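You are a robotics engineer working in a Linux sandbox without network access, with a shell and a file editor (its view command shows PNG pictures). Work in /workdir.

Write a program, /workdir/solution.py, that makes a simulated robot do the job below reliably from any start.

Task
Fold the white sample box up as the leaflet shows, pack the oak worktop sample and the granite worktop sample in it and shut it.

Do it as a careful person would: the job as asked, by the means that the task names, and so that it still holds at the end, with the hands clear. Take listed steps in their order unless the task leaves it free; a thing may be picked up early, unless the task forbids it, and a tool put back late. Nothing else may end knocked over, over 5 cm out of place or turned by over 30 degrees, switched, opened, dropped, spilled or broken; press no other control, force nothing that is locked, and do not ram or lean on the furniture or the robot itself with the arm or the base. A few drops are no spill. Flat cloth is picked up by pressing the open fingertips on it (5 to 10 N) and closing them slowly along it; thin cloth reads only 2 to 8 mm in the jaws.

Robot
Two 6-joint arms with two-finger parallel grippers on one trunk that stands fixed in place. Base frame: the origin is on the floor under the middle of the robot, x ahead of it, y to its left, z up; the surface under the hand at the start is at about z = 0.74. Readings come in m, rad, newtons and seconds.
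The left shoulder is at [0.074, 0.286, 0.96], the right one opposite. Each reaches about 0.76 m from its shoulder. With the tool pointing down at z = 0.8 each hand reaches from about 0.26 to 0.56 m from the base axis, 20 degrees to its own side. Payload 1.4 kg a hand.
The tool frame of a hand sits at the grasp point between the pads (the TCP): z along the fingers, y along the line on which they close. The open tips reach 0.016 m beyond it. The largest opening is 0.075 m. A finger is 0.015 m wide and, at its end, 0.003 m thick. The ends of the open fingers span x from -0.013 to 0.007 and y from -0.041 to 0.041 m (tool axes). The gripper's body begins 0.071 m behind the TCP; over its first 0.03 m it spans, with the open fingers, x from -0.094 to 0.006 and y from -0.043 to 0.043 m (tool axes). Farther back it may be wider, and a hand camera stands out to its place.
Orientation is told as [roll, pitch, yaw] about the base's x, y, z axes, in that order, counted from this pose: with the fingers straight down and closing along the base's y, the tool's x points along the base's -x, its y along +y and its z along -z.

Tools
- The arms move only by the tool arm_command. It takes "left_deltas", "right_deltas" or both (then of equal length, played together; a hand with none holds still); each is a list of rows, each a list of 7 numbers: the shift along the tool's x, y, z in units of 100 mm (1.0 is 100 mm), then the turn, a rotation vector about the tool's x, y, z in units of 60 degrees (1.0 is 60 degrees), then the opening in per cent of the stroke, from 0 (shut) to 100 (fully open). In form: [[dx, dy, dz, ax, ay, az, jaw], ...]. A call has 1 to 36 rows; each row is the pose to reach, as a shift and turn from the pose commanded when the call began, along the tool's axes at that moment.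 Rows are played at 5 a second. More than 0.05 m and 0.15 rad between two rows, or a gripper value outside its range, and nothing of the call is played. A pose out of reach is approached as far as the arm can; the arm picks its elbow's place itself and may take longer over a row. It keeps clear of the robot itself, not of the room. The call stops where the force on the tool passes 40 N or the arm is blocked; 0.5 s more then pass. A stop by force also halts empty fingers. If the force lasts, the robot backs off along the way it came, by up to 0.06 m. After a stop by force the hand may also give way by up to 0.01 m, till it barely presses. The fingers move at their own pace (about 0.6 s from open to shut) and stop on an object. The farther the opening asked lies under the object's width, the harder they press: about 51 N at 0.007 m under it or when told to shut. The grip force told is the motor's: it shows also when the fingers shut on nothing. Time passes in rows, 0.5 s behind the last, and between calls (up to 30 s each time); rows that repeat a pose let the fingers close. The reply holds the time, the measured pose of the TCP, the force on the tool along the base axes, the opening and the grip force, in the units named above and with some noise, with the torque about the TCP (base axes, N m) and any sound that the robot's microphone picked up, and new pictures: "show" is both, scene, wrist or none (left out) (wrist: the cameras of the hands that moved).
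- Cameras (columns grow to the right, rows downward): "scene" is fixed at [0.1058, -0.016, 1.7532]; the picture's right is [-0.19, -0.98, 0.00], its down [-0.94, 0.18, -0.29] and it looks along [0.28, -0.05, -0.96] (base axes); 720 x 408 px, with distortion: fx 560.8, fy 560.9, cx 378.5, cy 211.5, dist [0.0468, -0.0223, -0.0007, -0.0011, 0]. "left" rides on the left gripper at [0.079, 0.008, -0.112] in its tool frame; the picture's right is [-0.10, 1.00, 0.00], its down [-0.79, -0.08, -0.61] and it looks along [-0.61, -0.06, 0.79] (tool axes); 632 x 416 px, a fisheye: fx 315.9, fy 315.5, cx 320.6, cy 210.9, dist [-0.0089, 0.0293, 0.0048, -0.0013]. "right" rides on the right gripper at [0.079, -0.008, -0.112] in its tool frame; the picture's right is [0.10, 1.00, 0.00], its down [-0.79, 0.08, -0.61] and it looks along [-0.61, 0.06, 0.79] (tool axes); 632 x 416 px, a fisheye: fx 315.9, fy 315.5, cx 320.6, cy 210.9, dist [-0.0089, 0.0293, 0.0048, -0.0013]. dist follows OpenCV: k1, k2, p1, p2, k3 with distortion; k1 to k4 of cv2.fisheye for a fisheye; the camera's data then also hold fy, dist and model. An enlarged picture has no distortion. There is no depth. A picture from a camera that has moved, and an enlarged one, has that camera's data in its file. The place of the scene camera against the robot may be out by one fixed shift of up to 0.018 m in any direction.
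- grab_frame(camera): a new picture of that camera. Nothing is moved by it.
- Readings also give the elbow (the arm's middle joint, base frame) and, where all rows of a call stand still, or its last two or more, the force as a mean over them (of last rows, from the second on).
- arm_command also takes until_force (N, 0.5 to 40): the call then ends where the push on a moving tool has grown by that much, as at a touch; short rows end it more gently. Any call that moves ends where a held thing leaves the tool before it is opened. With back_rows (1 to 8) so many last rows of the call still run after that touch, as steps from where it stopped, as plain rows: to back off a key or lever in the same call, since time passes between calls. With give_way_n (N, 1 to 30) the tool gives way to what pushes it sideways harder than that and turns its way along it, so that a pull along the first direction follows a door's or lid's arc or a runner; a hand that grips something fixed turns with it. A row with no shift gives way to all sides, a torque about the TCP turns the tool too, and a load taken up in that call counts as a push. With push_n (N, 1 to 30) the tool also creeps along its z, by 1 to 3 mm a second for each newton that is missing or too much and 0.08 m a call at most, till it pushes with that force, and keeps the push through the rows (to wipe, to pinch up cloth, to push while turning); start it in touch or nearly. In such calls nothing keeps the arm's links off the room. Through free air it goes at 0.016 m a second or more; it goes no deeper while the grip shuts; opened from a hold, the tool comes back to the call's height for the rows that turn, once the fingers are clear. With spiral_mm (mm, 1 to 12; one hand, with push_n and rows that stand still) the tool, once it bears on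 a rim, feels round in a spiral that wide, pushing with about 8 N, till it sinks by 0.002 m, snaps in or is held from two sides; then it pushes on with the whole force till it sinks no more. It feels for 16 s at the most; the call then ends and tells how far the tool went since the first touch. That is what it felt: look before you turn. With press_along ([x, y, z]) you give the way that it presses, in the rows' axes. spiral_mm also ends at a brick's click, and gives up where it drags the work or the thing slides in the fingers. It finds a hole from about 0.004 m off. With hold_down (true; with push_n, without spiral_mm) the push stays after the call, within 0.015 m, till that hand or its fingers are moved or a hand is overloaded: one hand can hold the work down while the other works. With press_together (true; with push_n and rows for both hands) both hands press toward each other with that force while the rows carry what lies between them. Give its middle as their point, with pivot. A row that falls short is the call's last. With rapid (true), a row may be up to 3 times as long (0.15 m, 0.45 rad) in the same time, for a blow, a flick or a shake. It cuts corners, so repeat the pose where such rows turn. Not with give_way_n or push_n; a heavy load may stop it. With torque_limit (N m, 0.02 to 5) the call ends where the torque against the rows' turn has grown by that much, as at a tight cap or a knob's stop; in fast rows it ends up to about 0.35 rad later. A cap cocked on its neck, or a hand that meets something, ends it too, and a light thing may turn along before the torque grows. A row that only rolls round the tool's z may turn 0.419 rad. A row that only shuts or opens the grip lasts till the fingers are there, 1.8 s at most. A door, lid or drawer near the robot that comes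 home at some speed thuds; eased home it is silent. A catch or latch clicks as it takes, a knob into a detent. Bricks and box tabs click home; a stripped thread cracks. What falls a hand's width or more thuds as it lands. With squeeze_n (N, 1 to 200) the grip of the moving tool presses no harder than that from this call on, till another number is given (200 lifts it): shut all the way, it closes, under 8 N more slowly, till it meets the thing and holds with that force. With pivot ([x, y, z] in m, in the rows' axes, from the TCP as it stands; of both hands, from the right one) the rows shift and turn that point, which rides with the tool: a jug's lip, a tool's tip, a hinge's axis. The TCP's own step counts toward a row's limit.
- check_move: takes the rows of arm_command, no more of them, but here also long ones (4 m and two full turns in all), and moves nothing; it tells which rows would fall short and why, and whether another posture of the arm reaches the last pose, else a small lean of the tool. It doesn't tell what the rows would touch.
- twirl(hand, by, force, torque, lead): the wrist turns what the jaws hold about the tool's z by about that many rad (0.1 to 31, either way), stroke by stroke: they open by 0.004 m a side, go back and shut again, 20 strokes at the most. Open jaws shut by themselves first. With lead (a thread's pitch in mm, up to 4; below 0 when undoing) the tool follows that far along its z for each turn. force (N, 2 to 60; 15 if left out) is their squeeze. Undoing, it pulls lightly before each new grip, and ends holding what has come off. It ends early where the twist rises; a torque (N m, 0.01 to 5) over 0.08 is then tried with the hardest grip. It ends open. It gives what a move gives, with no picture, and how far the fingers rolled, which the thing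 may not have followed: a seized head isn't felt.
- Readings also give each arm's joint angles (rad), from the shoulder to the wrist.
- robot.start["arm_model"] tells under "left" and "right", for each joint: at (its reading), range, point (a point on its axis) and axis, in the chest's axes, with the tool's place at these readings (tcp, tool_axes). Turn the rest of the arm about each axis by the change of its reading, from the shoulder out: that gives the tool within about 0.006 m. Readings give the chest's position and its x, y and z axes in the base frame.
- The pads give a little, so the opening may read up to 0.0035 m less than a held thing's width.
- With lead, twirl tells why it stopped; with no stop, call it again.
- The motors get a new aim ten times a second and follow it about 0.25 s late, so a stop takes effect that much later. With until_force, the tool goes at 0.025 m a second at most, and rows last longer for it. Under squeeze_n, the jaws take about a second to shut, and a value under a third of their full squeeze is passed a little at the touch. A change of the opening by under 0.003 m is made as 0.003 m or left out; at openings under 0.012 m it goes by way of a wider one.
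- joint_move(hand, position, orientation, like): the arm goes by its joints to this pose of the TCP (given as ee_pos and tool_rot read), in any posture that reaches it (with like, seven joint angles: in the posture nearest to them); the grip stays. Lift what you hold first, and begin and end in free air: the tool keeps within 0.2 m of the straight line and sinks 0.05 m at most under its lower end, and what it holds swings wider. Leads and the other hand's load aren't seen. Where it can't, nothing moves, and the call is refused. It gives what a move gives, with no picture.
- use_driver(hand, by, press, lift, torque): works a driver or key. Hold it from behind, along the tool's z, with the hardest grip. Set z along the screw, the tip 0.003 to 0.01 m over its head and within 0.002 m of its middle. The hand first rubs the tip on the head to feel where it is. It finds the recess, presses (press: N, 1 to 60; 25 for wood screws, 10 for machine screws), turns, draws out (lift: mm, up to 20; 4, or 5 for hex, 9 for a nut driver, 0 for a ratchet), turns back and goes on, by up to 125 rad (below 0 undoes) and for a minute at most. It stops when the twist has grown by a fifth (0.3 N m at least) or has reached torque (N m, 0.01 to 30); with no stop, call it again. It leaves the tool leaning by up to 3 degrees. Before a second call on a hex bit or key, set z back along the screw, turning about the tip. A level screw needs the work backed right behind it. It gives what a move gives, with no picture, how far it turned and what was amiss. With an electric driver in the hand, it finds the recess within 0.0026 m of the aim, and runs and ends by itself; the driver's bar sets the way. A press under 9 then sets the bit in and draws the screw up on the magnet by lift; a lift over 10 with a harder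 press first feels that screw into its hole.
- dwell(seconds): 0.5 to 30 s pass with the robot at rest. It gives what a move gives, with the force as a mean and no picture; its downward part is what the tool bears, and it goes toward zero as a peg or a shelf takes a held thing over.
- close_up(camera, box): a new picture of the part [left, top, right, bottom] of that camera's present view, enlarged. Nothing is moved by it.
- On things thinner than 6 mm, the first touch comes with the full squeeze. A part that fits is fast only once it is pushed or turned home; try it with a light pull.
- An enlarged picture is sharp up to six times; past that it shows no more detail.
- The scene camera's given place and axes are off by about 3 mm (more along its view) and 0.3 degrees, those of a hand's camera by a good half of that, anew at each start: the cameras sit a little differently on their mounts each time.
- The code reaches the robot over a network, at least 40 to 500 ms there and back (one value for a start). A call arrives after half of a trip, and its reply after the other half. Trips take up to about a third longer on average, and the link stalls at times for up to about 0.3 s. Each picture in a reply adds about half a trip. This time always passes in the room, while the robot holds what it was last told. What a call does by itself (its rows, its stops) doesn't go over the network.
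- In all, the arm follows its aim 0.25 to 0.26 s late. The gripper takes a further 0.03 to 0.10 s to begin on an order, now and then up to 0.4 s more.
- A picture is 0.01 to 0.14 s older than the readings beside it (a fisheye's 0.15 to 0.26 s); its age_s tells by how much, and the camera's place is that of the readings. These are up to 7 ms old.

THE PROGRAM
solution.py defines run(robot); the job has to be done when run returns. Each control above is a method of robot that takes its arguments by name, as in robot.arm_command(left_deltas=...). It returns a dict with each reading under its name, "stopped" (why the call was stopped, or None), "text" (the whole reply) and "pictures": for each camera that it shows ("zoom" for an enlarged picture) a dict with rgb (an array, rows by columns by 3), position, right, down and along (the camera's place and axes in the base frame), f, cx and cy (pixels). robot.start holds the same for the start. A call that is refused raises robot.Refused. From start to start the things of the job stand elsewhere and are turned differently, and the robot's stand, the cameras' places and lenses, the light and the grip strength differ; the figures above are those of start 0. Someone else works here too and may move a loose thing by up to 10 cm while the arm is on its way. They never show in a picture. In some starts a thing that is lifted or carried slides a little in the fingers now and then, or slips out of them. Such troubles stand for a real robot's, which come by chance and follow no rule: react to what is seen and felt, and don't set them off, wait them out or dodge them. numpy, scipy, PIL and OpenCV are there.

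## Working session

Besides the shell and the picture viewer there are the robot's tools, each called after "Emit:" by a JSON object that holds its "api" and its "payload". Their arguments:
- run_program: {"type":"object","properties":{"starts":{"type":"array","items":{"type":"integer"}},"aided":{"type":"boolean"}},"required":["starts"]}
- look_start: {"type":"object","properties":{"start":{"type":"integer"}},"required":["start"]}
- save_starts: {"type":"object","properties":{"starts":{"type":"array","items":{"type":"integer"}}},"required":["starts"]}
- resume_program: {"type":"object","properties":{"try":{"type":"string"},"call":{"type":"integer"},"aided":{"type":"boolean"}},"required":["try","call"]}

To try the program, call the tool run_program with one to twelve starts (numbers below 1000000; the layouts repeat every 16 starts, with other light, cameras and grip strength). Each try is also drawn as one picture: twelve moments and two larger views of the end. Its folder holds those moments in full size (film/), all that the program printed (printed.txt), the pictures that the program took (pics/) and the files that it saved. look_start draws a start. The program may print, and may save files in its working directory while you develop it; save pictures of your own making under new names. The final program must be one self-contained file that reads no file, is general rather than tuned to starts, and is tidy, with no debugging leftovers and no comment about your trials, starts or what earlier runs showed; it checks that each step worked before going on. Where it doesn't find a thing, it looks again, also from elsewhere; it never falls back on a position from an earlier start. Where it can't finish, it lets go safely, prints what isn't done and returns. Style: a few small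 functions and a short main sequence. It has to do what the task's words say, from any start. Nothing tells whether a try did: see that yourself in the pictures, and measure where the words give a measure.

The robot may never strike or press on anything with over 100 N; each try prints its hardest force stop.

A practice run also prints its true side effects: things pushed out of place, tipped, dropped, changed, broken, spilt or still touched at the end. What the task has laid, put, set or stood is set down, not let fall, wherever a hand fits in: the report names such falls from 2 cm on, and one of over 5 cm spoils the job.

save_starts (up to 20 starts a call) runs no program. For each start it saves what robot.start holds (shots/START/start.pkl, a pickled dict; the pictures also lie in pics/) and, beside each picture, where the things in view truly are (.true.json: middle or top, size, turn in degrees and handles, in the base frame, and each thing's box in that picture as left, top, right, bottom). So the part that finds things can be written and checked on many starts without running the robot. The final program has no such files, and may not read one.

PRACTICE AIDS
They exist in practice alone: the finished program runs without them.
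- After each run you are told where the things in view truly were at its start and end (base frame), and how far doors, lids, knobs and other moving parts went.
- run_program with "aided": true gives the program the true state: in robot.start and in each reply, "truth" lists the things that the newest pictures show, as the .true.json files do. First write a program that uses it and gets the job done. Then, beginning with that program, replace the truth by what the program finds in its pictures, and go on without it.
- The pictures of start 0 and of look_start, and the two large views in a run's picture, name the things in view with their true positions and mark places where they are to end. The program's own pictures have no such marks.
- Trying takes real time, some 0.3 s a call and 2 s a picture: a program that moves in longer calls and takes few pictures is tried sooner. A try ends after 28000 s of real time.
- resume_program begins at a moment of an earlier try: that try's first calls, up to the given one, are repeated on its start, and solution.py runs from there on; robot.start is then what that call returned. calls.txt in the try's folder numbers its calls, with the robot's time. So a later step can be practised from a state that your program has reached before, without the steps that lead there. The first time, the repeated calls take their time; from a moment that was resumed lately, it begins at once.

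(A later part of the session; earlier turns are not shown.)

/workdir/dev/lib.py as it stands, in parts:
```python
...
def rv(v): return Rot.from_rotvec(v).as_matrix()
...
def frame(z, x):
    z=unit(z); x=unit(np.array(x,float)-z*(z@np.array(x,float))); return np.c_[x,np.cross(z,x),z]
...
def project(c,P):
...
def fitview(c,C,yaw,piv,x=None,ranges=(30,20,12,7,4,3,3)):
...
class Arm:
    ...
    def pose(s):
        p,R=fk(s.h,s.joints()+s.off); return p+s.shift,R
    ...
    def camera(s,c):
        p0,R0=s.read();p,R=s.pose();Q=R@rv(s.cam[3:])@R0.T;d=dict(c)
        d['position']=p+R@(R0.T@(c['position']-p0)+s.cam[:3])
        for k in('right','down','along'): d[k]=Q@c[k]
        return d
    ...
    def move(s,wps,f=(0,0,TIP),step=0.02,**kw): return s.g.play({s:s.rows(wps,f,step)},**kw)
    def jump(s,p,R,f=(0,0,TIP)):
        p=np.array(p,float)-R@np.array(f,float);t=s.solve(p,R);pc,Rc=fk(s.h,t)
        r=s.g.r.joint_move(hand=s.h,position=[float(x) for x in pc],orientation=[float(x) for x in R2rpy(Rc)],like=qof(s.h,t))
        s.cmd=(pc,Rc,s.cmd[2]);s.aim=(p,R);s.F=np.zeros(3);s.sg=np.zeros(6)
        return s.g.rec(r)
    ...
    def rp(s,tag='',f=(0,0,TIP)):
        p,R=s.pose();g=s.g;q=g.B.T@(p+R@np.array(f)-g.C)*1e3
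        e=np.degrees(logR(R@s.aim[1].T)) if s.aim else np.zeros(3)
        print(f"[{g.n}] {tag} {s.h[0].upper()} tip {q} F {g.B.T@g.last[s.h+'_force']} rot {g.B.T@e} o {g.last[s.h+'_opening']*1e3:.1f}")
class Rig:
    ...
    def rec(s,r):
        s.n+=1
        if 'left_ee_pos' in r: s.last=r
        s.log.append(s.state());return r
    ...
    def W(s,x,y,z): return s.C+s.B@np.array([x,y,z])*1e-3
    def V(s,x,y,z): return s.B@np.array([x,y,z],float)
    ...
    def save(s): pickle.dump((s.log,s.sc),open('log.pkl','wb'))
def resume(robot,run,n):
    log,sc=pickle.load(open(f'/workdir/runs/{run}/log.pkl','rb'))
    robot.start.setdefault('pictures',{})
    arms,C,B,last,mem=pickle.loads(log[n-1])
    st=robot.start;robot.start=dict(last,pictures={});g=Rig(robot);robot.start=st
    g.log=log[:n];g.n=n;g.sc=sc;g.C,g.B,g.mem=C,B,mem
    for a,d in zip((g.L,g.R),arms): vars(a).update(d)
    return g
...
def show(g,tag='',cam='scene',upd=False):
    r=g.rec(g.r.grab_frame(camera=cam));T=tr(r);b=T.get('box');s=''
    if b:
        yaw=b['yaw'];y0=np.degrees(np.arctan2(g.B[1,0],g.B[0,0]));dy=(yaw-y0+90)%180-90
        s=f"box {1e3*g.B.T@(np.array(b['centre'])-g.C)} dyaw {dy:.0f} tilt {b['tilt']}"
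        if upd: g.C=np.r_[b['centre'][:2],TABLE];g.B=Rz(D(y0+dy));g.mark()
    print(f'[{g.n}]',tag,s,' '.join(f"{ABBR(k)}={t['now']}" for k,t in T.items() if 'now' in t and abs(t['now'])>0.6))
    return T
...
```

Emit:
{"api": "resume_program", "payload": {"try": "019_start1", "call": 45, "aided": true}}

```text
start 1: the program ran to its end; ended at 118 s after 39 calls; force stops 0; side effects: sample box lid is still touched; sample box left dust is still touched; picture: runs/021_start1/film.png
truly, at the start (base frame, m): white sample box middle [0.524, 0.003, 0.741], turned 29.0 degrees; oak worktop sample middle [0.46, 0.45, 0.75], turned 71.0 degrees; white sample box inside top [0.523, 0.004, 0.743], turned 29.0 degrees; granite worktop sample middle [0.559, -0.318, 0.75], turned 174.0 degrees; white sample box left lid wing middle [0.339, 0.13, 0.741], turned to 0.0 degrees (shut 90.0, open 0.0); white sample box lid flap middle [0.385, 0.256, 0.741], turned to 0.0 degrees (shut 90.0, open 0.0); white sample box lid middle [0.429, 0.176, 0.741], turned to -0.0 degrees (shut 90.0, open 0.0); white sample box left side middle [0.427, -0.051, 0.741], turned to 0.0 degrees (shut 90.0, open 0.0); white sample box left back ear middle [0.378, 0.038, 0.741], turned to 0.0 degrees (shut 90.0, open 0.0); white sample box back wall middle [0.475, 0.092, 0.741], turned to -0.0 degrees (shut 90.0, open 0.0); white sample box left front ear middle [0.476, -0.141, 0.741], turned to -0.0 degrees (shut 90.0, open 0.0); white sample box right lid wing middle [0.516, 0.227, 0.741], turned to 0.0 degrees (shut 90.0, open 0.0); white sample box right back ear middle [0.573, 0.144, 0.741], turned to 0.0 degrees (shut 90.0, open 0.0); white sample box front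 wall middle [0.573, -0.086, 0.741], turned to -0.0 degrees (shut 90.0, open 0.0); white sample box wall top middle [0.586, -0.11, 0.741], turned to -0.0 degrees (shut 90.0, open 0.0); white sample box inner wall middle [0.599, -0.134, 0.741], turned to -0.0 degrees (shut 90.0, open 0.0)
truly, at the end (base frame, m): white sample box middle [0.541, 0.011, 0.742], turned 32.0 degrees; oak worktop sample middle [0.46, 0.45, 0.75], turned 71.0 degrees; white sample box inside top [0.54, 0.013, 0.743], turned 32.0 degrees; granite worktop sample middle [0.559, -0.318, 0.75], turned 174.0 degrees; white sample box left lid wing middle [0.351, 0.129, 0.746], turned to 13.8 degrees (shut 90.0, open 0.0); white sample box lid middle [0.438, 0.179, 0.741], turned to 0.0 degrees (shut 90.0, open 0.0); white sample box lid flap middle [0.39, 0.257, 0.741], turned to 0.1 degrees (shut 90.0, open 0.0); white sample box right lid wing middle [0.522, 0.235, 0.741], turned to 0.1 degrees (shut 90.0, open 0.0); white sample box left back ear middle [0.394, 0.039, 0.742], turned to -0.0 degrees (shut 90.0, open 0.0); white sample box back wall middle [0.488, 0.097, 0.742], turned to -0.0 degrees (shut 90.0, open 0.0); white sample box right back ear middle [0.583, 0.155, 0.742], turned to -0.0 degrees (shut 90.0, open 0.0); white sample box left side middle [0.447, -0.047, 0.742], turned to -0.0 degrees (shut 90.0, open 0.0); white sample box right side middle [0.636, 0.07, 0.742], turned to 0.0 degrees (shut 90.0, open 0.0); white sample box left front ear middle [0.501, -0.134, 0.742], turned to 0.0 degrees (shut 90.0, open 0.0); white sample box front wall middle [0.595, -0.075, 0.742], turned to 0.0 degrees (shut 90.0, open 0.0); white sample box right front ear middle [0.69, -0.018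, 0.742], turned to 0.0 degrees (shut 90.0, open 0.0)
truly, parts that move: white sample box left lid wing turns from 90 (shut) to 0 (open) degrees: 0 at the start, 0 to 13.8 on the way, 13.8 at the end; white sample box lid flap turns from 90 (shut) to 0 (open) degrees: 0 at the start, 0 to 0.1 on the way, 0.1 at the end; white sample box lid turns from 90 (shut) to 0 (open) degrees: -0 at the start, -0 to -0 on the way, 0 at the end; white sample box left side turns from 90 (shut) to 0 (open) degrees: 0 at the start, 0 to 0 on the way, -0 at the end; white sample box left back ear turns from 90 (shut) to 0 (open) degrees: 0 at the start, 0 to 0 on the way, -0 at the end; white sample box back wall turns from 90 (shut) to 0 (open) degrees: -0 at the start, -0 to -0 on the way, -0 at the end; white sample box left front ear turns from 90 (shut) to 0 (open) degrees: -0 at the start, -0 to -0 on the way, 0 at the end; white sample box right lid wing turns from 90 (shut) to 0 (open) degrees: 0 at the start, 0 to 0.1 on the way, 0.1 at the end
[47] hold L tip [ 18.7 226.5   0.6] F [-1.7  1.1 14. ] rot [ 0.4 -0.1 -0.5] o 0.0
[49] down R tip [-120.3  205.3   -4.9] F [-4.2 -2.2  1.8] rot [ 0.2 -0.2 -0. ] o 75.0
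[50]  box [0. 0. 2.] dyaw 0 tilt 0 
[51] 10 R tip [-119.3  204.6    7.3] F [ 0.4  1.1 -3.4] rot [-0.1 -0.7 -0.4] o 75.0
[52]  box [0. 0. 2.] dyaw 0 tilt 0 llw=5.1
[53] back R tip [-119.8  207.2   -5.9] F [-2.3 -2.1  1.9] rot [ 0.3 -0.1  0. ] o 75.0
[54]  box [0. 0. 2.] dyaw 0 tilt 0 llw=1.3
[55] 20 R tip [-119.6  204.    10.2] F [-0.4  0.9 -4.3] rot [-0.1 -0.  -0. ] o 75.0
[56]  box [0. 0. 2.] dyaw 0 tilt 0 llw=6.9
[57] back R tip [-118.8  206.4   -6.2] F [-3.2 -2.5  1. ] rot [ 0.2 -0.1 -0. ] o 75.0
[58]  box [0. 0. 2.] dyaw 0 tilt 0 llw=1.4
[59] 30 R tip [-119.7  203.3   12.8] F [-0.4  0.7 -5.4] rot [-0.6  0.8  0. ] o 75.0
[60]  box [0. 0. 2.] dyaw 0 tilt 0 llw=9.3
[61] back R tip [-120.9  203.8   -7.9] F [-3.6 -4.5  2. ] rot [-0.1 -0.1  0.1] o 75.0
[62]  box [0. 0. 2.] dyaw 0 tilt 0 llw=0.9
[63] 45 R tip [-119.1  202.6   15.4] F [-1.4  0.9 -5.6] rot [-0.6  2.   0.3] o 75.0
[64]  box [0. 0. 2.] dyaw 0 tilt 0 llw=12.5
[65] back R tip [-120.8  205.5   -7.5] F [-2.1 -1.6  0.5] rot [0.4 0.2 0.4] o 75.0
[66]  box [0. 0. 2.] dyaw 0 tilt 0 llw=1.4
[67] 60 R tip [-118.8  200.8   13.8] F [-8.9 -2.3 -0.4] rot [-1.3  4.2  0.7] o 75.0
[68]  box [0. 0. 2.] dyaw 0 tilt 0 llw=11.5
[69] back R tip [-124.   204.2   -3.1] F [-0.  -0.4  1.5] rot [0.  0.3 0. ] o 75.0
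[70]  box [0. 0. 2.] dyaw 0 tilt 0 llw=1.1
[71] 90 R tip [-115.2  198.2    9.4] F [-10.9  -2.4   0.4] rot [-2.5  6.6  0.9] o 75.0
[72]  box [ 7.6 -0.8  2. ] dyaw 1 tilt 0 llw=5.6
[73] back R tip [-123.4  201.9   10.3] F [2.2 1.2 0. ] rot [-0.7  1.4 -0. ] o 75.0
[74]  box [ 7.6 -0.8  2. ] dyaw 1 tilt 0 llw=1.2
[75] 120 R tip [-107.2  196.4   -1.1] F [-10.2  -3.5   0.5] rot [-3.2  9.   1.1] o 75.0
[76]  box [12.9 -1.4  2. ] dyaw 2 tilt 0 llw=0.7
[77] back R tip [-112.9  199.2    9.3] F [ 2.5  2.8 -3.8] rot [-1.1  3.3  0.4] o 75.0
[78]  box [12.9 -1.4  2. ] dyaw 2 tilt 0 llw=8.4
[79] 150 R tip [-94.5 194.8 -14.4] F [-9.5 -2.1  0.8] rot [-3.5  8.9  0.8] o 75.0
[80]  box [18.7 -1.2  2. ] dyaw 3 tilt 0 
[81] back R tip [-103.3  196.9    7.3] F [ 3.6  1.7 -5. ] rot [-1.8  5.   0.8] o 75.0
[82]  box [18.7 -1.2  2. ] dyaw 3 tilt 0 llw=13.8
[84] later box [18.7 -1.2  2. ] dyaw 3 tilt 0 llw=13.8
```

```bash
cd /workdir; ls runs/021_start1/pics | grep png | tr '\n' ' '; cat dev/mont.py; cd runs/021_start1/pics; python3 - <<'E'
import cv2,glob,numpy as np
fs=sorted(glob.glob('*right.png'));fs=[f for f in fs if not f.startswith('000')][-17:]
ims=[cv2.resize(cv2.imread(f)[60:280,150:480],None,fx=2,fy=2,interpolation=cv2.INTER_CUBIC) for f in [fs[0],fs[1],fs[7],fs[9]]]
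cv2.imwrite('/tmp/a.png',np.vstack([np.hstack(ims[:2]),np.hstack(ims[2:])]))
E
```

```text
060_right.png 063_right.png 065_right.png 068_right.png 070_right.png 073_right.png 075_right.png 078_right.png 080_right.png 083_right.png 085_right.png 088_right.png 090_right.png 093_right.png 095_right.png 098_right.png 100_right.png 103_right.png import sys,cv2,glob,numpy as np
# mont.py cols width files...
cols=int(sys.argv[1]);w=int(sys.argv[2]);fs=sys.argv[3:]
I=[]
for f in fs:
    im=cv2.imread(f);im=cv2.resize(im,(w,int(w*im.shape[0]/im.shape[1])),interpolation=cv2.INTER_AREA if w<im.shape[1] else cv2.INTER_CUBIC)
    cv2.putText(im,f.split('/')[-1][:-4],(4,16),0,0.55,(0,0,255),2);I.append(im)
h=max(i.shape[0] for i in I)
I=[np.pad(i,((0,h-i.shape[0]),(0,0),(0,0))) for i in I]
while len(I)%cols: I.append(np.zeros_like(I[0]))
cv2.imwrite('/tmp/a.png',np.vstack([np.hstack(I[i:i+cols]) for i in range(0,len(I),cols)]))
```

View /tmp/a.png

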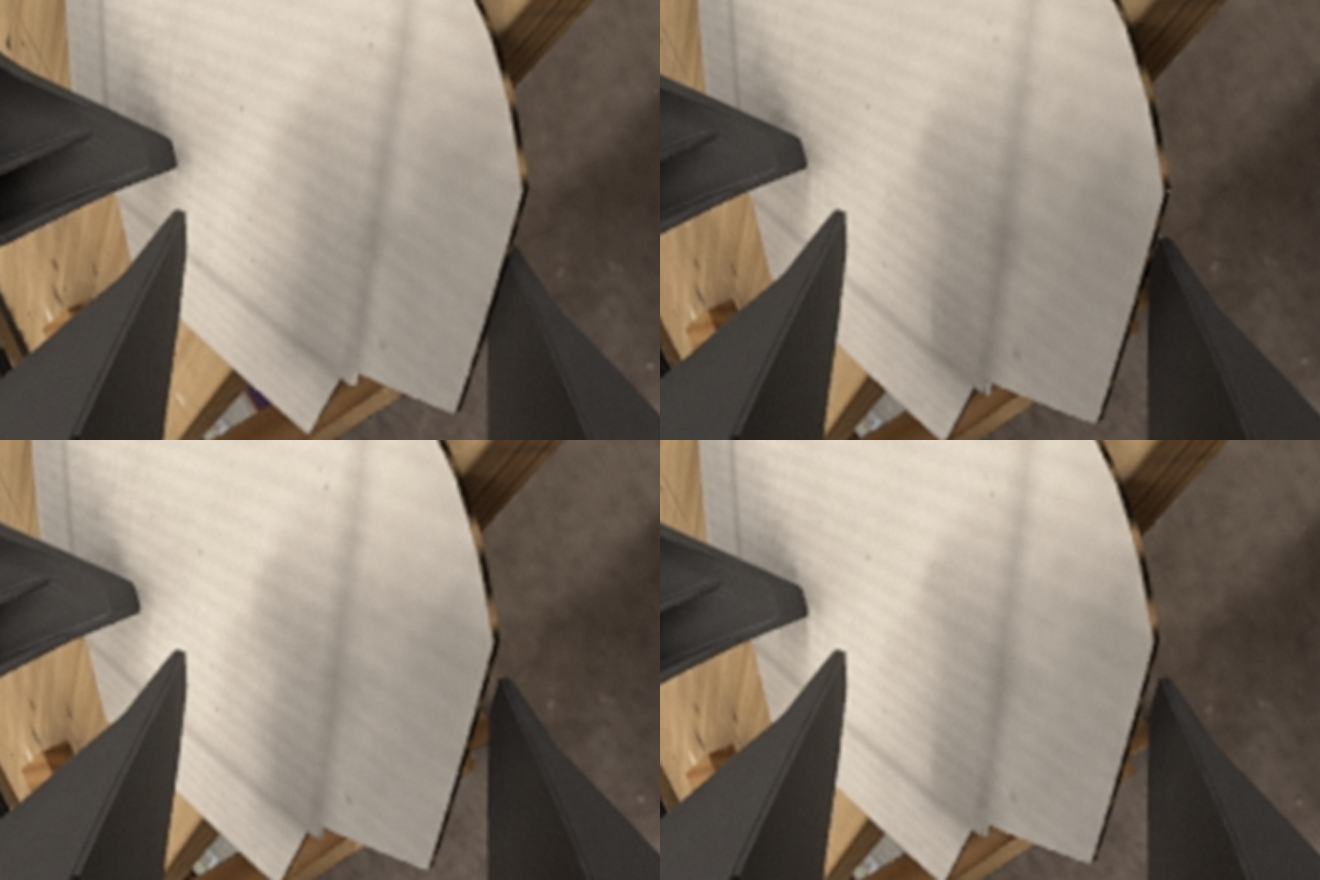

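```bash
cd /workdir/dev; cat > an4.py <<'E'
from lib import *
import glob
run='021_start1';log,sc=pickle.load(open(f'/workdir/runs/{run}/log.pkl','rb'))
class RB: start={}
fs=sorted(glob.glob(f'/workdir/runs/{run}/pics/*right.png'))
ims=[]
for f,n,ang in ((fs[0],50,0),(fs[1],52,5.1),(fs[7],64,12.5),(fs[9],68,11.5)):
    g=resume(RB,run,n);c=json.load(open(f[:-3]+'json'));c={k:np.array(v) if isinstance(v,list) else v for k,v in c.items()};im=cv2.imread(f);c['rgb']=im[...,::-1]
    c=g.R.camera(c);p,R=g.R.pose()
    x,k,S=fitview(c,g.C,D(29),p,ranges=(12,7,4,3));print(x[:3]*1e3,np.degrees(x[3:]),k,np.sqrt(np.diag(S))[:3]*500,c['cx'],c['cy'],c['f'])
    Z=4;o=np.array([340,130]);big=cv2.resize(im[130:260,340:480],None,fx=Z,fy=Z,interpolation=cv2.INTER_CUBIC)
    big=np.clip(big.astype('f4')**0.7*5.5,0,255).astype('u1')
    def dr(P,col): cv2.polylines(big,[np.round(((project(c,P)-o+0.5)*Z-0.5)*16).astype('i4')],True,col,1,cv2.LINE_AA,4)
    dr([p+R@np.array(v) for v in((0.006,0.0375,0.016),(-0.007,0.0375,0.016),(-0.013,0.0375,0.0),(0.006,0.0375,0))],(0,255,0))
    for t in (0,3): dr([g.W(-82-r*np.cos(D(ang))+t*np.sin(D(ang)),y,r*np.sin(D(ang))+t*np.cos(D(ang))) for r,y in((0,134),(18,141),(28,154),(42,178),(42,249),(0,264))],(0,0,255))
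    ims.append(big)
cv2.imwrite('/tmp/a.png',np.vstack([np.hstack(ims[:2]),np.hstack(ims[2:])]))
E
python3 an4.py
```

```text
[-0.2 -1.7 -3.7] [-0.2  0.2  0.7] 103 [0.1 0.1 0.2] 320.6 210.9 315.9
[-0.1 -2.5 -7. ] [0.4 0.2 0.7] 91 [0.1 0.1 0.2] 320.6 210.9 315.9
[-2.  -1.7 -6.7] [0.1 0.4 0.8] 85 [0.1 0.1 0.3] 320.6 210.9 315.9
[-2.7 -1.2 -6. ] [0.  0.5 0.9] 83 [0.1 0.1 0.3] 320.6 210.9 315.9
```

View /tmp/a.png

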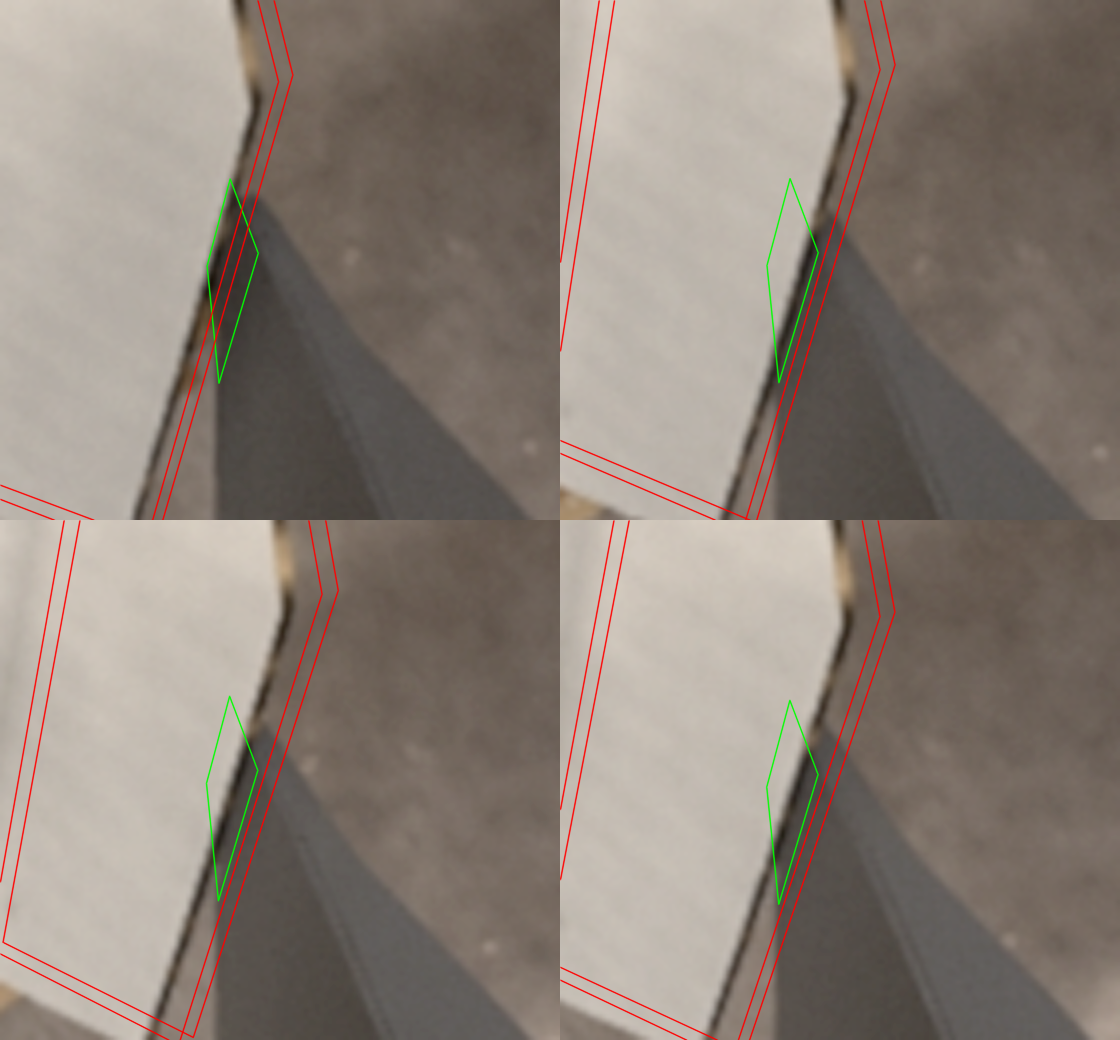

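```bash
cd /workdir/dev; cat > f2.py <<'E'
def run(robot):
    g=resume(robot,'019_start1',45);W,V=g.W,g.V;L,R=g.L,g.R
    RL=g.B@frame([-0.25,-0.15,-1],[-0.3,1,0])
    L.jump(W(10,225,50),RL)
    L.move([(W(10,225,15),None,0,None,3),(W(10,225,2),None,0,[0,0,-18],3)]);L.rp('hold')
    RR=g.B@frame([1,0,-1],[0,-1,0]); f=np.array([0,-0.0375*np.sign((RR[:,1]@V(1,0,1))),TIP-0.012])
    R.jump(W(-150,205,60),RR,f)
    R.move([(W(-150,205,10),None,100,None,2),(W(-135,205,-10),None,100,None,3),(W(-122,205,-6),None,100,None,3)],f);R.rp('down',f)
    def at(a,r=42,t=2): return W(-82-r*np.cos(D(a))-t*np.sin(D(a)),205,1.5+r*np.sin(D(a))-t*np.cos(D(a)))
    Ft=lambda a:V(np.sin(D(a)),0,np.cos(D(a)))
    ang=0;F=2
    for i in range(16):
        a=ang+8
        R.move([(at(a)+[0,0,0.005],None,None,Ft(a)*F,3)],f);R.rp((a,F),f);T=show(g,cam='right')
        new=T['left lid wing']['now']
        if new<ang+4: F+=1.5
        ang=new
        if ang>100 or F>14: break
    R.move([(at(b),None,None,None,1) for b in np.r_[np.arange(ang,-10,-10),-10,-10]],f);R.rp('back',f);show(g,cam='right')
    g.rec(robot.dwell(seconds=10));show(g,'later',cam='right')
    g.save()
E
cat lib.py f2.py > ../solution.py
```

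```text
(no output)
```

Emit:
{"api": "resume_program", "payload": {"try": "019_start1", "call": 45, "aided": true}}

```text
start 1: the program ran to its end; ended at 106 s after 40 calls; force stops 0; side effects: sample box lid is still touched; sample box left dust is still touched; picture: runs/022_start1/film.png
truly, at the start (base frame, m): white sample box middle [0.524, 0.003, 0.741], turned 29.0 degrees; oak worktop sample middle [0.46, 0.45, 0.75], turned 71.0 degrees; white sample box inside top [0.523, 0.004, 0.743], turned 29.0 degrees; granite worktop sample middle [0.559, -0.318, 0.75], turned 174.0 degrees; white sample box left lid wing middle [0.339, 0.13, 0.741], turned to 0.0 degrees (shut 90.0, open 0.0); white sample box lid flap middle [0.385, 0.256, 0.741], turned to 0.0 degrees (shut 90.0, open 0.0); white sample box lid middle [0.429, 0.176, 0.741], turned to -0.0 degrees (shut 90.0, open 0.0); white sample box left side middle [0.427, -0.051, 0.741], turned to 0.0 degrees (shut 90.0, open 0.0); white sample box left back ear middle [0.378, 0.038, 0.741], turned to 0.0 degrees (shut 90.0, open 0.0); white sample box back wall middle [0.475, 0.092, 0.741], turned to -0.0 degrees (shut 90.0, open 0.0); white sample box left front ear middle [0.476, -0.141, 0.741], turned to -0.0 degrees (shut 90.0, open 0.0); white sample box right lid wing middle [0.516, 0.227, 0.741], turned to 0.0 degrees (shut 90.0, open 0.0); white sample box right back ear middle [0.573, 0.144, 0.741], turned to 0.0 degrees (shut 90.0, open 0.0); white sample box front wall middle [0.573, -0.086, 0.741], turned to -0.0 degrees (shut 90.0, open 0.0); white sample box wall top middle [0.586, -0.11, 0.741], turned to -0.0 degrees (shut 90.0, open 0.0); white sample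 box inner wall middle [0.599, -0.134, 0.741], turned to -0.0 degrees (shut 90.0, open 0.0)
truly, at the end (base frame, m): white sample box middle [0.524, 0.003, 0.742], turned 29.0 degrees; oak worktop sample middle [0.46, 0.45, 0.75], turned 71.0 degrees; white sample box inside top [0.523, 0.004, 0.743], turned 29.0 degrees; granite worktop sample middle [0.559, -0.318, 0.75], turned 174.0 degrees; white sample box lid middle [0.429, 0.176, 0.741], turned to -0.0 degrees (shut 90.0, open 0.0); white sample box left lid wing middle [0.339, 0.13, 0.741], turned to -0.1 degrees (shut 90.0, open 0.0); white sample box lid flap middle [0.385, 0.256, 0.741], turned to 0.2 degrees (shut 90.0, open 0.0); white sample box right lid wing middle [0.516, 0.227, 0.741], turned to 0.1 degrees (shut 90.0, open 0.0); white sample box left back ear middle [0.378, 0.038, 0.742], turned to 0.0 degrees (shut 90.0, open 0.0); white sample box back wall middle [0.475, 0.092, 0.741], turned to -0.0 degrees (shut 90.0, open 0.0); white sample box right back ear middle [0.573, 0.145, 0.742], turned to -0.0 degrees (shut 90.0, open 0.0); white sample box left side middle [0.426, -0.051, 0.742], turned to 0.0 degrees (shut 90.0, open 0.0); white sample box right side middle [0.621, 0.056, 0.742], turned to 0.0 degrees (shut 90.0, open 0.0); white sample box left front ear middle [0.476, -0.14, 0.742], turned to 0.0 degrees (shut 90.0, open 0.0); white sample box front wall middle [0.573, -0.086, 0.742], turned to 0.0 degrees (shut 90.0, open 0.0); white sample box right front ear middle [0.671, -0.034, 0.742], turned to 0.0 degrees (shut 90.0, open 0.0)
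truly, parts that move: white sample box left lid wing turns from 90 (shut) to 0 (open) degrees: 0 at the start, -0.1 to 81.4 on the way, -0.1 at the end; white sample box lid flap turns from 90 (shut) to 0 (open) degrees: 0 at the start, 0 to 0.2 on the way, 0.2 at the end; white sample box lid turns from 90 (shut) to 0 (open) degrees: -0 at the start, -0 to -0 on the way, -0 at the end; white sample box left side turns from 90 (shut) to 0 (open) degrees: 0 at the start, 0 to 0 on the way, 0 at the end; white sample box left back ear turns from 90 (shut) to 0 (open) degrees: 0 at the start, 0 to 0 on the way, 0 at the end; white sample box back wall turns from 90 (shut) to 0 (open) degrees: -0 at the start, -0 to -0 on the way, -0 at the end; white sample box left front ear turns from 90 (shut) to 0 (open) degrees: -0 at the start, -0 to -0 on the way, 0 at the end; white sample box right lid wing turns from 90 (shut) to 0 (open) degrees: 0 at the start, 0 to 0.1 on the way, 0.1 at the end
L tip [  9.9 227.8  -0.3] F [-1.9  1.4 20.6] rot [ 0.2 -0.3 -0.4] o 0.0
[49] down R tip [-120.1  206.    -4.1] F [-1.9 -2.   1.3] rot [ 0.3 -0.2 -0. ] o 75.0
[50] (8, 2) R tip [-123.2  204.     9.9] F [ 2.   2.3 -3.6] rot [-0.1 -0.3 -0.2] o 75.0
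[51]  box [0. 0. 2.] dyaw 0 tilt 0 llw=4.6
[52] (12.6, 2) R tip [-123.   203.8   11.2] F [-0.2  0.  -3.3] rot [-0.2 -0.3 -0.2] o 75.0
[53]  box [0. 0. 1.] dyaw 0 tilt 0 llw=5.7
[54] (13.7, 3.5) R tip [-122.1  202.8   12.6] F [-0.4 -0.  -4. ] rot [-0.5 -0.1 -0.3] o 75.0
[55]  box [0. 0. 2.] dyaw 0 tilt 0 llw=6.9
[56] (14.9, 5.0) R tip [-122.1  203.    15.2] F [-0.5 -0.7 -6.2] rot [-0.2 -0.5 -0.4] o 75.0
[57]  box [0. 0. 2.] dyaw 0 tilt 0 llw=10.3
[58] (18.3, 6.5) R tip [-119.6  201.9   20.1] F [-1.9 -0.2 -7.7] rot [-0.4 -0.6 -0.6] o 75.0
[59]  box [0. 0. 2.] dyaw 0 tilt 0 llw=16.2
[60] (24.2, 6.5) R tip [-117.9  201.1   24.8] F [-4.1 -1.2 -6.4] rot [-0.6 -0.8 -0.6] o 75.0
[61]  box [0. 0. 2.] dyaw 0 tilt 0 llw=23.4
[62] (31.4, 6.5) R tip [-113.8  200.8   32.7] F [-6.2 -0.5 -3.5] rot [-0.7 -1.2 -0.7] o 75.0
[63]  box [0. 0. 2.] dyaw 0 tilt 0 llw=36.0
[64] (44.0, 6.5) R tip [-109.2  200.7   38.1] F [-6.1 -0.4 -5.3] rot [-1.  -1.2 -0.9] o 75.0
[65]  box [0. 0. 2.] dyaw 0 tilt 0 llw=46.2
[66] (54.2, 6.5) R tip [-102.2  200.5   43.4] F [-5.8 -2.2 -4.9] rot [-0.6 -1.4 -1.1] o 75.0
[67]  box [0. 0. 2.] dyaw 0 tilt 0 llw=63.0
[68] (71.0, 6.5) R tip [-93.  200.4  46.6] F [-6.8 -3.8 -2.1] rot [-0.1 -0.5 -0.8] o 75.0
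[69]  box [0. 0. 2.] dyaw 0 tilt 0 llw=81.4
[70] (89.4, 6.5) R tip [-60.  207.7  68.4] F [-2.8 -3.   1.7] rot [ 2.7 -4.6 -1.1] o 75.0
[71]  box [0. 0. 2.] dyaw 0 tilt 0 llw=50.4
[72] (58.4, 8.0) R tip [-64.1 212.2  88.4] F [ 3.7  2.9 -0.8] rot [  4.1 -10.8  -2.5] o 75.0
[73]  box [0. 0. 2.] dyaw 0 tilt 0 llw=50.4
[74] (58.4, 9.5) R tip [-62.1 212.4  89.5] F [ 0.3 -0.1 -0.5] rot [  4.5 -11.4  -2.5] o 75.0
[75]  box [0. 0. 2.] dyaw 0 tilt 0 llw=50.4
[76] (58.4, 11.0) R tip [-56.1 213.8  95.8] F [ 0.1  0.6 -0.9] rot [  5.2 -13.2  -3. ] o 75.0
[77]  box [0. 0. 2.] dyaw 0 tilt 0 llw=50.4
[78] (58.4, 12.5) R tip [-50.9 214.5 101.7] F [-1.   0.1 -1.6] rot [  5.8 -14.5  -3.3] o 75.0
[79]  box [0. 0. 2.] dyaw 0 tilt 0 llw=50.4
[80] (58.4, 14.0) R tip [-44.1 214.9 111.1] F [ 0.7  1.  -0.6] rot [  6.5 -16.6  -4. ] o 75.0
[81]  box [0. 0. 2.] dyaw 0 tilt 0 llw=50.3
[82] back R tip [-112.8  206.4   16.3] F [-4.8 -2.4  6.4] rot [ 0.  -3.  -0.7] o 74.7
[83]  box [0. 0. 2.] dyaw 0 tilt 0 
[85] later box [0. 0. 2.] dyaw 0 tilt 0
```

```bash
cd /workdir/dev; cat > f3.py <<'E'
def run(robot):
    g=resume(robot,'019_start8',45);W,V=g.W,g.V;L,R=g.L,g.R
    for s in (-1,1):
        Rt=lambda ph: g.B@frame([s*np.sin(D(ph)),0,-np.cos(D(ph))],[0,-1,0])
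        sy=np.sign(Rt(0)[:,1]@V(s,0,0));fi=np.array([0,-sy*0.039,TIP]);fo=fi*[1,-1,1];fm=fi*[1,0,1]
        y=-20
        R.jump(W(s*104,y,50),Rt(-2.3),fm)
        R.move([(W(s*104,y,10),None,100,None,3),(W(s*104,y,1.5),None,100,[0,0,-15],4)],fm);R.rp('down',fi);R.rp('down',fo);show(g,cam='right')
        R.move([(None,None,0,[0,0,-15],1),(None,None,0,[0,0,-15],7)],fm,squeeze_n=7);R.rp('squeeze',fi);print(g.last['right_grasp_force']);show(g,cam='right')
        p,Q=R.pose();P=p+Q@fi;P[2]=TABLE+0.003
        for ph in (0,4,10,20,30,40):
            R.move([(P,Rt(ph),0,[0,0,-18],3)],fi);R.rp(ph,fi);show(g,cam='right')
        R.move([(P,None,100,[0,0,-10],4),(P+[0,0,0.04],None,100,None,3),(P+[0,0,0.09],Rt(0),100,None,3)],fi);show(g,'free',cam='right')
    g.save()
E
cat lib.py f3.py > ../solution.py
```

```text
(no output)
```

Emit:
{"api": "resume_program", "payload": {"try": "019_start8", "call": 45, "aided": true}}

```text
start 8: the program crashed; ended at 51 s after 15 calls; force stops 0; side effects: sample box is still touched; picture: runs/023_start8/film.png
truly, at the start (base frame, m): white sample box middle [0.435, -0.031, 0.741], turned 4.0 degrees; oak worktop sample middle [0.518, 0.355, 0.75], turned 154.0 degrees; white sample box inside top [0.435, -0.03, 0.743], turned 4.0 degrees; granite worktop sample middle [0.533, -0.407, 0.75], turned 36.0 degrees; white sample box left lid wing middle [0.321, 0.162, 0.741], turned to 0.0 degrees (shut 90.0, open 0.0); white sample box left front ear middle [0.331, -0.141, 0.741], turned to -0.0 degrees (shut 90.0, open 0.0); white sample box lid middle [0.421, 0.165, 0.741], turned to 0.0 degrees (shut 90.0, open 0.0); white sample box lid flap middle [0.415, 0.257, 0.741], turned to 0.0 degrees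 (shut 90.0, open 0.0); white sample box inner wall middle [0.446, -0.188, 0.741], turned to 0.0 degrees (shut 90.0, open 0.0); white sample box wall top middle [0.444, -0.16, 0.741], turned to -0.0 degrees (shut 90.0, open 0.0); white sample box left back ear middle [0.317, 0.061, 0.741], turned to 0.0 degrees (shut 90.0, open 0.0); white sample box back wall middle [0.428, 0.07, 0.741], turned to -0.0 degrees (shut 90.0, open 0.0); white sample box front wall middle [0.442, -0.132, 0.741], turned to -0.0 degrees (shut 90.0, open 0.0); white sample box left side middle [0.324, -0.039, 0.741], turned to 0.0 degrees (shut 90.0, open 0.0); white sample box right lid wing middle [0.521, 0.176, 0.741], turned to 0.0 degrees (shut 90.0, open 0.0); white sample box right back ear middle [0.539, 0.077, 0.741], turned to 0.0 degrees (shut 90.0, open 0.0)
truly, at the end (base frame, m): white sample box middle [0.427, -0.031, 0.741], turned 3.0 degrees; oak worktop sample middle [0.518, 0.355, 0.75], turned 154.0 degrees; white sample box inside top [0.427, -0.03, 0.743], turned 3.0 degrees; granite worktop sample middle [0.533, -0.407, 0.75], turned 36.0 degrees; white sample box left side middle [0.316, -0.038, 0.742], turned to 1.7 degrees (shut 90.0, open 0.0); white sample box left front ear middle [0.321, -0.14, 0.742], turned to 0.0 degrees (shut 90.0, open 0.0); white sample box front wall middle [0.432, -0.132, 0.742], turned to 0.0 degrees (shut 90.0, open 0.0); white sample box wall top middle [0.434, -0.16, 0.742], turned to -0.0 degrees (shut 90.0, open 0.0); white sample box left back ear middle [0.31, 0.063, 0.742], turned to 0.0 degrees (shut 90.0, open 0.0); white sample box back wall middle [0.421, 0.07, 0.741], turned to 0.0 degrees (shut 90.0, open 0.0); white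 sample box inner wall middle [0.435, -0.188, 0.742], turned to -0.0 degrees (shut 90.0, open 0.0); white sample box right side middle [0.538, -0.025, 0.742], turned to 0.0 degrees (shut 90.0, open 0.0); white sample box right front ear middle [0.543, -0.127, 0.742], turned to 0.0 degrees (shut 90.0, open 0.0); white sample box right back ear middle [0.532, 0.075, 0.742], turned to 0.0 degrees (shut 90.0, open 0.0); white sample box left lid wing middle [0.315, 0.163, 0.742], turned to 0.0 degrees (shut 90.0, open 0.0); white sample box lid middle [0.416, 0.166, 0.742], turned to -0.0 degrees (shut 90.0, open 0.0)
truly, parts that move: white sample box left lid wing turns from 90 (shut) to 0 (open) degrees: 0 at the start, 0 to 0 on the way, 0 at the end; white sample box left front ear turns from 90 (shut) to 0 (open) degrees: -0 at the start, -0 to -0 on the way, 0 at the end; white sample box lid turns from 90 (shut) to 0 (open) degrees: 0 at the start, 0 to 0 on the way, -0 at the end; white sample box lid flap turns from 90 (shut) to 0 (open) degrees: 0 at the start, 0 to 0 on the way, 0 at the end; white sample box inner wall turns from 90 (shut) to 0 (open) degrees: 0 at the start, 0 to 0 on the way, -0 at the end; white sample box wall top turns from 90 (shut) to 0 (open) degrees: -0 at the start, -0 to -0 on the way, -0 at the end; white sample box left back ear turns from 90 (shut) to 0 (open) degrees: 0 at the start, 0 to 0 on the way, 0 at the end; white sample box back wall turns from 90 (shut) to 0 (open) degrees: -0 at the start, -0 to -0 on the way, 0 at the end
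[47] down R tip [-70.3 -21.6   1.5] F [-2.6  0.2 16.1] rot [-0.4  0.9  0.1] o 74.8
[47] down R tip [-148.2  -21.8   -0.4] F [-2.6  0.2 16.1] rot [-0.4  0.9  0.1] o 74.8
[48]  box [0. 0. 1.] dyaw 0 tilt 0 
[49] squeeze R tip [-67.6 -21.5   1.9] F [-2.5  0.8 13.6] rot [-0.5  0.6  0.1] o 63.8
8.5
[50]  box [-2.1 -0.9  1. ] dyaw 0 tilt 0 
[51] 0 R tip [-69.2 -21.7   0.8] F [-0.6  1.8 18.6] rot [-0.5  0.4  0.3] o 63.8
[52]  box [-2.1 -0.9  1. ] dyaw 0 tilt 0 ls=2.2
[53] 4 R tip [-68.7 -21.6   0.7] F [-2.7 -0.4 16.4] rot [-0.6 -0.   0.3] o 63.6
[54]  box [-2.1 -0.9  1. ] dyaw 0 tilt 0 ls=7.0
[55] 10 R tip [-68.  -21.4   0.3] F [-2.8 -0.9 17.2] rot [-0.6  0.   0.4] o 63.1
[56]  box [-2.1 -0.9  1. ] dyaw 0 tilt 0 ls=15.2
[57] 20 R tip [-61.6 -19.2  -3.3] F [ 3.4  1.3 15.8] rot [ 0.5 -1.1  1. ] o 43.8
[58]  box [-5.   0.3  1. ] dyaw 0 tilt 0 ls=1.7
[59] 30 R tip [-54.6 -18.8 -10.5] F [-3.3 -2.5 14.7] rot [ 1.2 -2.5  1.2] o 20.2
[60]  box [-8.   0.6  1. ] dyaw -1 tilt 0 ls=1.7
Traceback (most recent call last):
  File "solution.py", line 250, in run
    R.move([(P,Rt(ph),0,[0,0,-18],3)],fi);R.rp(ph,fi);show(g,cam='right')
    ~~~~~~^^^^^^^^^^^^^^^^^^^^^^^^^^^^^^^
  File "solution.py", line 144, in move
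    def move(s,wps,f=(0,0,TIP),step=0.02,**kw): return s.g.play({s:s.rows(wps,f,step)},**kw)
                                                                   ~~~~~~^^^^^^^^^^^^
  File "solution.py", line 133, in rows
    t=s.solve(pi-Ri@f,Ri)
  File "solution.py", line 116, in solve
    if t is None or (t-s.off<LIM[:,0]).any() or (t-s.off>LIM[:,1]).any(): raise ValueError(f'unreachable {s.h} {1e3*p} {None if t is None else np.degrees(t)}')
                                                                          ^^^^^^^^^^^^^^^^^^^^^^^^^^^^^^^^^^^^^^^^^^^^^^^^^^^^^^^^^^^^^^^^^^^^^^^^^^^^^^^^^^^^^
ValueError: unreachable right [345.4 -58.8 777.8] [ 37.8  69.4 -39.4  88.7  17.8 -60.8]
```

```bash
cd /workdir/dev; cat > f3.py <<'E'
def run(robot):
    g=resume(robot,'019_start8',45);W,V=g.W,g.V;L,R=g.L,g.R
    for s,sq,pr,be,top in ((-1,8,16,0,25),(-1,14,26,0,25),(-1,14,26,20,30),(1,14,26,20,40)):
        Rt=lambda ph: g.B@rv([0,-s*D(ph),0])@rv([D(be),0,0])@frame([0,0,-1],[0,-1,0])
        sy=np.sign(Rt(0)[:,1]@V(s,0,0));fi=np.array([0.006 if be else 0,-sy*0.039,TIP]);fo=fi*[1,-1,1];fm=fi*[1,0,1]
        y=-20
        R.jump(W(s*102,y,60),Rt(-2.3),fm)
        R.move([(W(s*102,y,10),None,100,None,3),(W(s*102,y,1.5),None,100,[0,0,-12],4)],fm)
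        R.move([(None,None,0,[0,0,-pr],1),(None,None,0,[0,0,-pr],5)],fm,squeeze_n=sq);R.rp('squeeze',fi);print(g.last['right_grasp_force'])
        fi[1]=-sy*(g.last['right_opening']/2+0.0015)
        p,Q=R.pose();P=p+Q@fi;P[2]=TABLE+0.003
        R.move([(P,Rt(top),0,[0,0,-pr],3)],fi);R.rp(top,fi);show(g,cam='right')
        R.move([(P,None,100,[0,0,-10],4),(P+[0,0,0.04],None,100,None,3),(P+[0,0,0.09],Rt(0),100,None,3)],fi);T=show(g,'free',cam='right',upd=True)
        if T[('left' if s<0 else 'right')+' side']['now']>3:
            R.move([(W(s*128,y,50),None,0,None,3),(W(s*128,y,3),None,0,[0,0,-12],3),(W(s*128,y,50),None,100,None,3)]);show(g,'flat',cam='right',upd=True)
    g.save()
E
cat lib.py f3.py > ../solution.py
```

```text
(no output)
```

Emit:
{"api": "resume_program", "payload": {"try": "019_start8", "call": 45, "aided": true}}

```text
start 8: the program crashed; ended at 80 s after 25 calls; force stops 1, the hardest at 40 N; side effects: none; picture: runs/024_start8/film.png
truly, at the start (base frame, m): white sample box middle [0.435, -0.031, 0.741], turned 4.0 degrees; oak worktop sample middle [0.518, 0.355, 0.75], turned 154.0 degrees; white sample box inside top [0.435, -0.03, 0.743], turned 4.0 degrees; granite worktop sample middle [0.533, -0.407, 0.75], turned 36.0 degrees; white sample box left lid wing middle [0.321, 0.162, 0.741], turned to 0.0 degrees (shut 90.0, open 0.0); white sample box left front ear middle [0.331, -0.141, 0.741], turned to -0.0 degrees (shut 90.0, open 0.0); white sample box lid middle [0.421, 0.165, 0.741], turned to 0.0 degrees (shut 90.0, open 0.0); white sample box lid flap middle [0.415, 0.257, 0.741], turned to 0.0 degrees (shut 90.0, open 0.0); white sample box inner wall middle [0.446, -0.188, 0.741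], turned to 0.0 degrees (shut 90.0, open 0.0); white sample box wall top middle [0.444, -0.16, 0.741], turned to -0.0 degrees (shut 90.0, open 0.0); white sample box left back ear middle [0.317, 0.061, 0.741], turned to 0.0 degrees (shut 90.0, open 0.0); white sample box back wall middle [0.428, 0.07, 0.741], turned to -0.0 degrees (shut 90.0, open 0.0); white sample box front wall middle [0.442, -0.132, 0.741], turned to -0.0 degrees (shut 90.0, open 0.0); white sample box left side middle [0.324, -0.039, 0.741], turned to 0.0 degrees (shut 90.0, open 0.0); white sample box right lid wing middle [0.521, 0.176, 0.741], turned to 0.0 degrees (shut 90.0, open 0.0); white sample box right back ear middle [0.539, 0.077, 0.741], turned to 0.0 degrees (shut 90.0, open 0.0)
truly, at the end (base frame, m): white sample box middle [0.429, -0.033, 0.742], turned 4.0 degrees; oak worktop sample middle [0.518, 0.355, 0.75], turned 154.0 degrees; white sample box inside top [0.429, -0.031, 0.743], turned 4.0 degrees; granite worktop sample middle [0.533, -0.407, 0.75], turned 36.0 degrees; white sample box left side middle [0.319, -0.04, 0.749], turned to 16.8 degrees (shut 90.0, open 0.0); white sample box left front ear middle [0.326, -0.142, 0.749], turned to 0.1 degrees (shut 90.0, open 0.0); white sample box left back ear middle [0.313, 0.061, 0.749], turned to 0.1 degrees (shut 90.0, open 0.0); white sample box front wall middle [0.436, -0.134, 0.742], turned to 0.7 degrees (shut 90.0, open 0.0); white sample box wall top middle [0.438, -0.162, 0.742], turned to -0.0 degrees (shut 90.0, open 0.0); white sample box inner wall middle [0.439, -0.189, 0.742], turned to -0.0 degrees (shut 90.0, open 0.0); white sample box back wall middle [0.423, 0.068, 0.742], turned to -0.0 degrees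 (shut 90.0, open 0.0); white sample box left lid wing middle [0.316, 0.161, 0.742], turned to 0.9 degrees (shut 90.0, open 0.0); white sample box right side middle [0.54, -0.026, 0.742], turned to 0.0 degrees (shut 90.0, open 0.0); white sample box right front ear middle [0.547, -0.128, 0.742], turned to 0.0 degrees (shut 90.0, open 0.0); white sample box lid middle [0.417, 0.164, 0.741], turned to 0.0 degrees (shut 90.0, open 0.0); white sample box right back ear middle [0.534, 0.075, 0.742], turned to 0.2 degrees (shut 90.0, open 0.0)
truly, parts that move: white sample box left lid wing turns from 90 (shut) to 0 (open) degrees: 0 at the start, 0 to 0.9 on the way, 0.9 at the end; white sample box left front ear turns from 90 (shut) to 0 (open) degrees: -0 at the start, -0 to 0.1 on the way, 0.1 at the end; white sample box lid turns from 90 (shut) to 0 (open) degrees: 0 at the start, -0.2 to 0 on the way, 0 at the end; white sample box lid flap turns from 90 (shut) to 0 (open) degrees: 0 at the start, 0 to 0 on the way, 0 at the end; white sample box inner wall turns from 90 (shut) to 0 (open) degrees: 0 at the start, 0 to 0 on the way, -0 at the end; white sample box wall top turns from 90 (shut) to 0 (open) degrees: -0 at the start, -0 to -0 on the way, -0 at the end; white sample box left back ear turns from 90 (shut) to 0 (open) degrees: 0 at the start, 0 to 0.1 on the way, 0.1 at the end; white sample box back wall turns from 90 (shut) to 0 (open) degrees: -0 at the start, -0 to 0.2 on the way, -0 at the end
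[48] squeeze R tip [-66.5 -21.5   1.5] F [-2.2 -1.1 15.7] rot [-0.3  0.6  0.1] o 66.6
8.9
[49] 25 R tip [-61.8 -19.7  -2.6] F [-3.2 -2.  14.7] rot [ 0.3 -1.7  1. ] o 41.7
[50]  box [-4.1 -0.7  1. ] dyaw 0 tilt 0 ls=2.7
[52] free box [-5.1 -0.6  1. ] dyaw -1 tilt 0 ls=2.7
[55] squeeze R tip [-67.  -23.4   0.6] F [-3.5 -0.8 27.1] rot [-1.1  0.8 -0.3] o 66.8
14.9
[56] 25 R tip [-69.1 -22.9  -0.1] F [-2.  -0.1 24.2] rot [-0.2 -0.8  0.2] o 62.7
[57]  box [-3.   0.2  1. ] dyaw 0 tilt 0 ls=35.9
[59] free box [-3.   0.2  1. ] dyaw 0 tilt 0 ls=14.3
[61] flat box [-1.   0.1  2. ] dyaw 0 tilt 0 ls=12.0 llw=0.7
[64] squeeze R tip [-69.7 -29.4  -1.7] F [-2.3 -0.3 26.4] rot [-2.5  1.2 -0.1] o 62.2
9.7
STOPPED stopped in row 7 (right hand): the force on the tool passed its limit at 40 N (the readings are from after the stop); the commanded pose is now the measured one []
[65] 30 R tip [-78.9 -26.9   2.9] F [1.2 0.1 0.8] rot [0. 0. 0.] o 51.0
[66]  box [ 1.  -0.1  1. ] dyaw 0 tilt 0 ls=22.2
[68] free box [ 2.9 -1.2  2. ] dyaw 1 tilt 0 ls=22.2
[70] flat box [0. 0. 2.] dyaw 0 tilt 0 ls=16.8 fw=0.7 llw=0.9
Traceback (most recent call last):
  File "solution.py", line 245, in run
    R.jump(W(s*102,y,60),Rt(-2.3),fm)
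    ~~~~~~^^^^^^^^^^^^^^^^^^^^^^^^^^^
  File "solution.py", line 146, in jump
    p=np.array(p,float)-R@np.array(f,float);t=s.solve(p,R);pc,Rc=fk(s.h,t)
                                              ~~~~~~~^^^^^
  File "solution.py", line 116, in solve
    if t is None or (t-s.off<LIM[:,0]).any() or (t-s.off>LIM[:,1]).any(): raise ValueError(f'unreachable {s.h} {1e3*p} {None if t is None else np.degrees(t)}')
                                                                          ^^^^^^^^^^^^^^^^^^^^^^^^^^^^^^^^^^^^^^^^^^^^^^^^^^^^^^^^^^^^^^^^^^^^^^^^^^^^^^^^^^^^^
ValueError: unreachable right [532.8 -45.6 817.1] None
```

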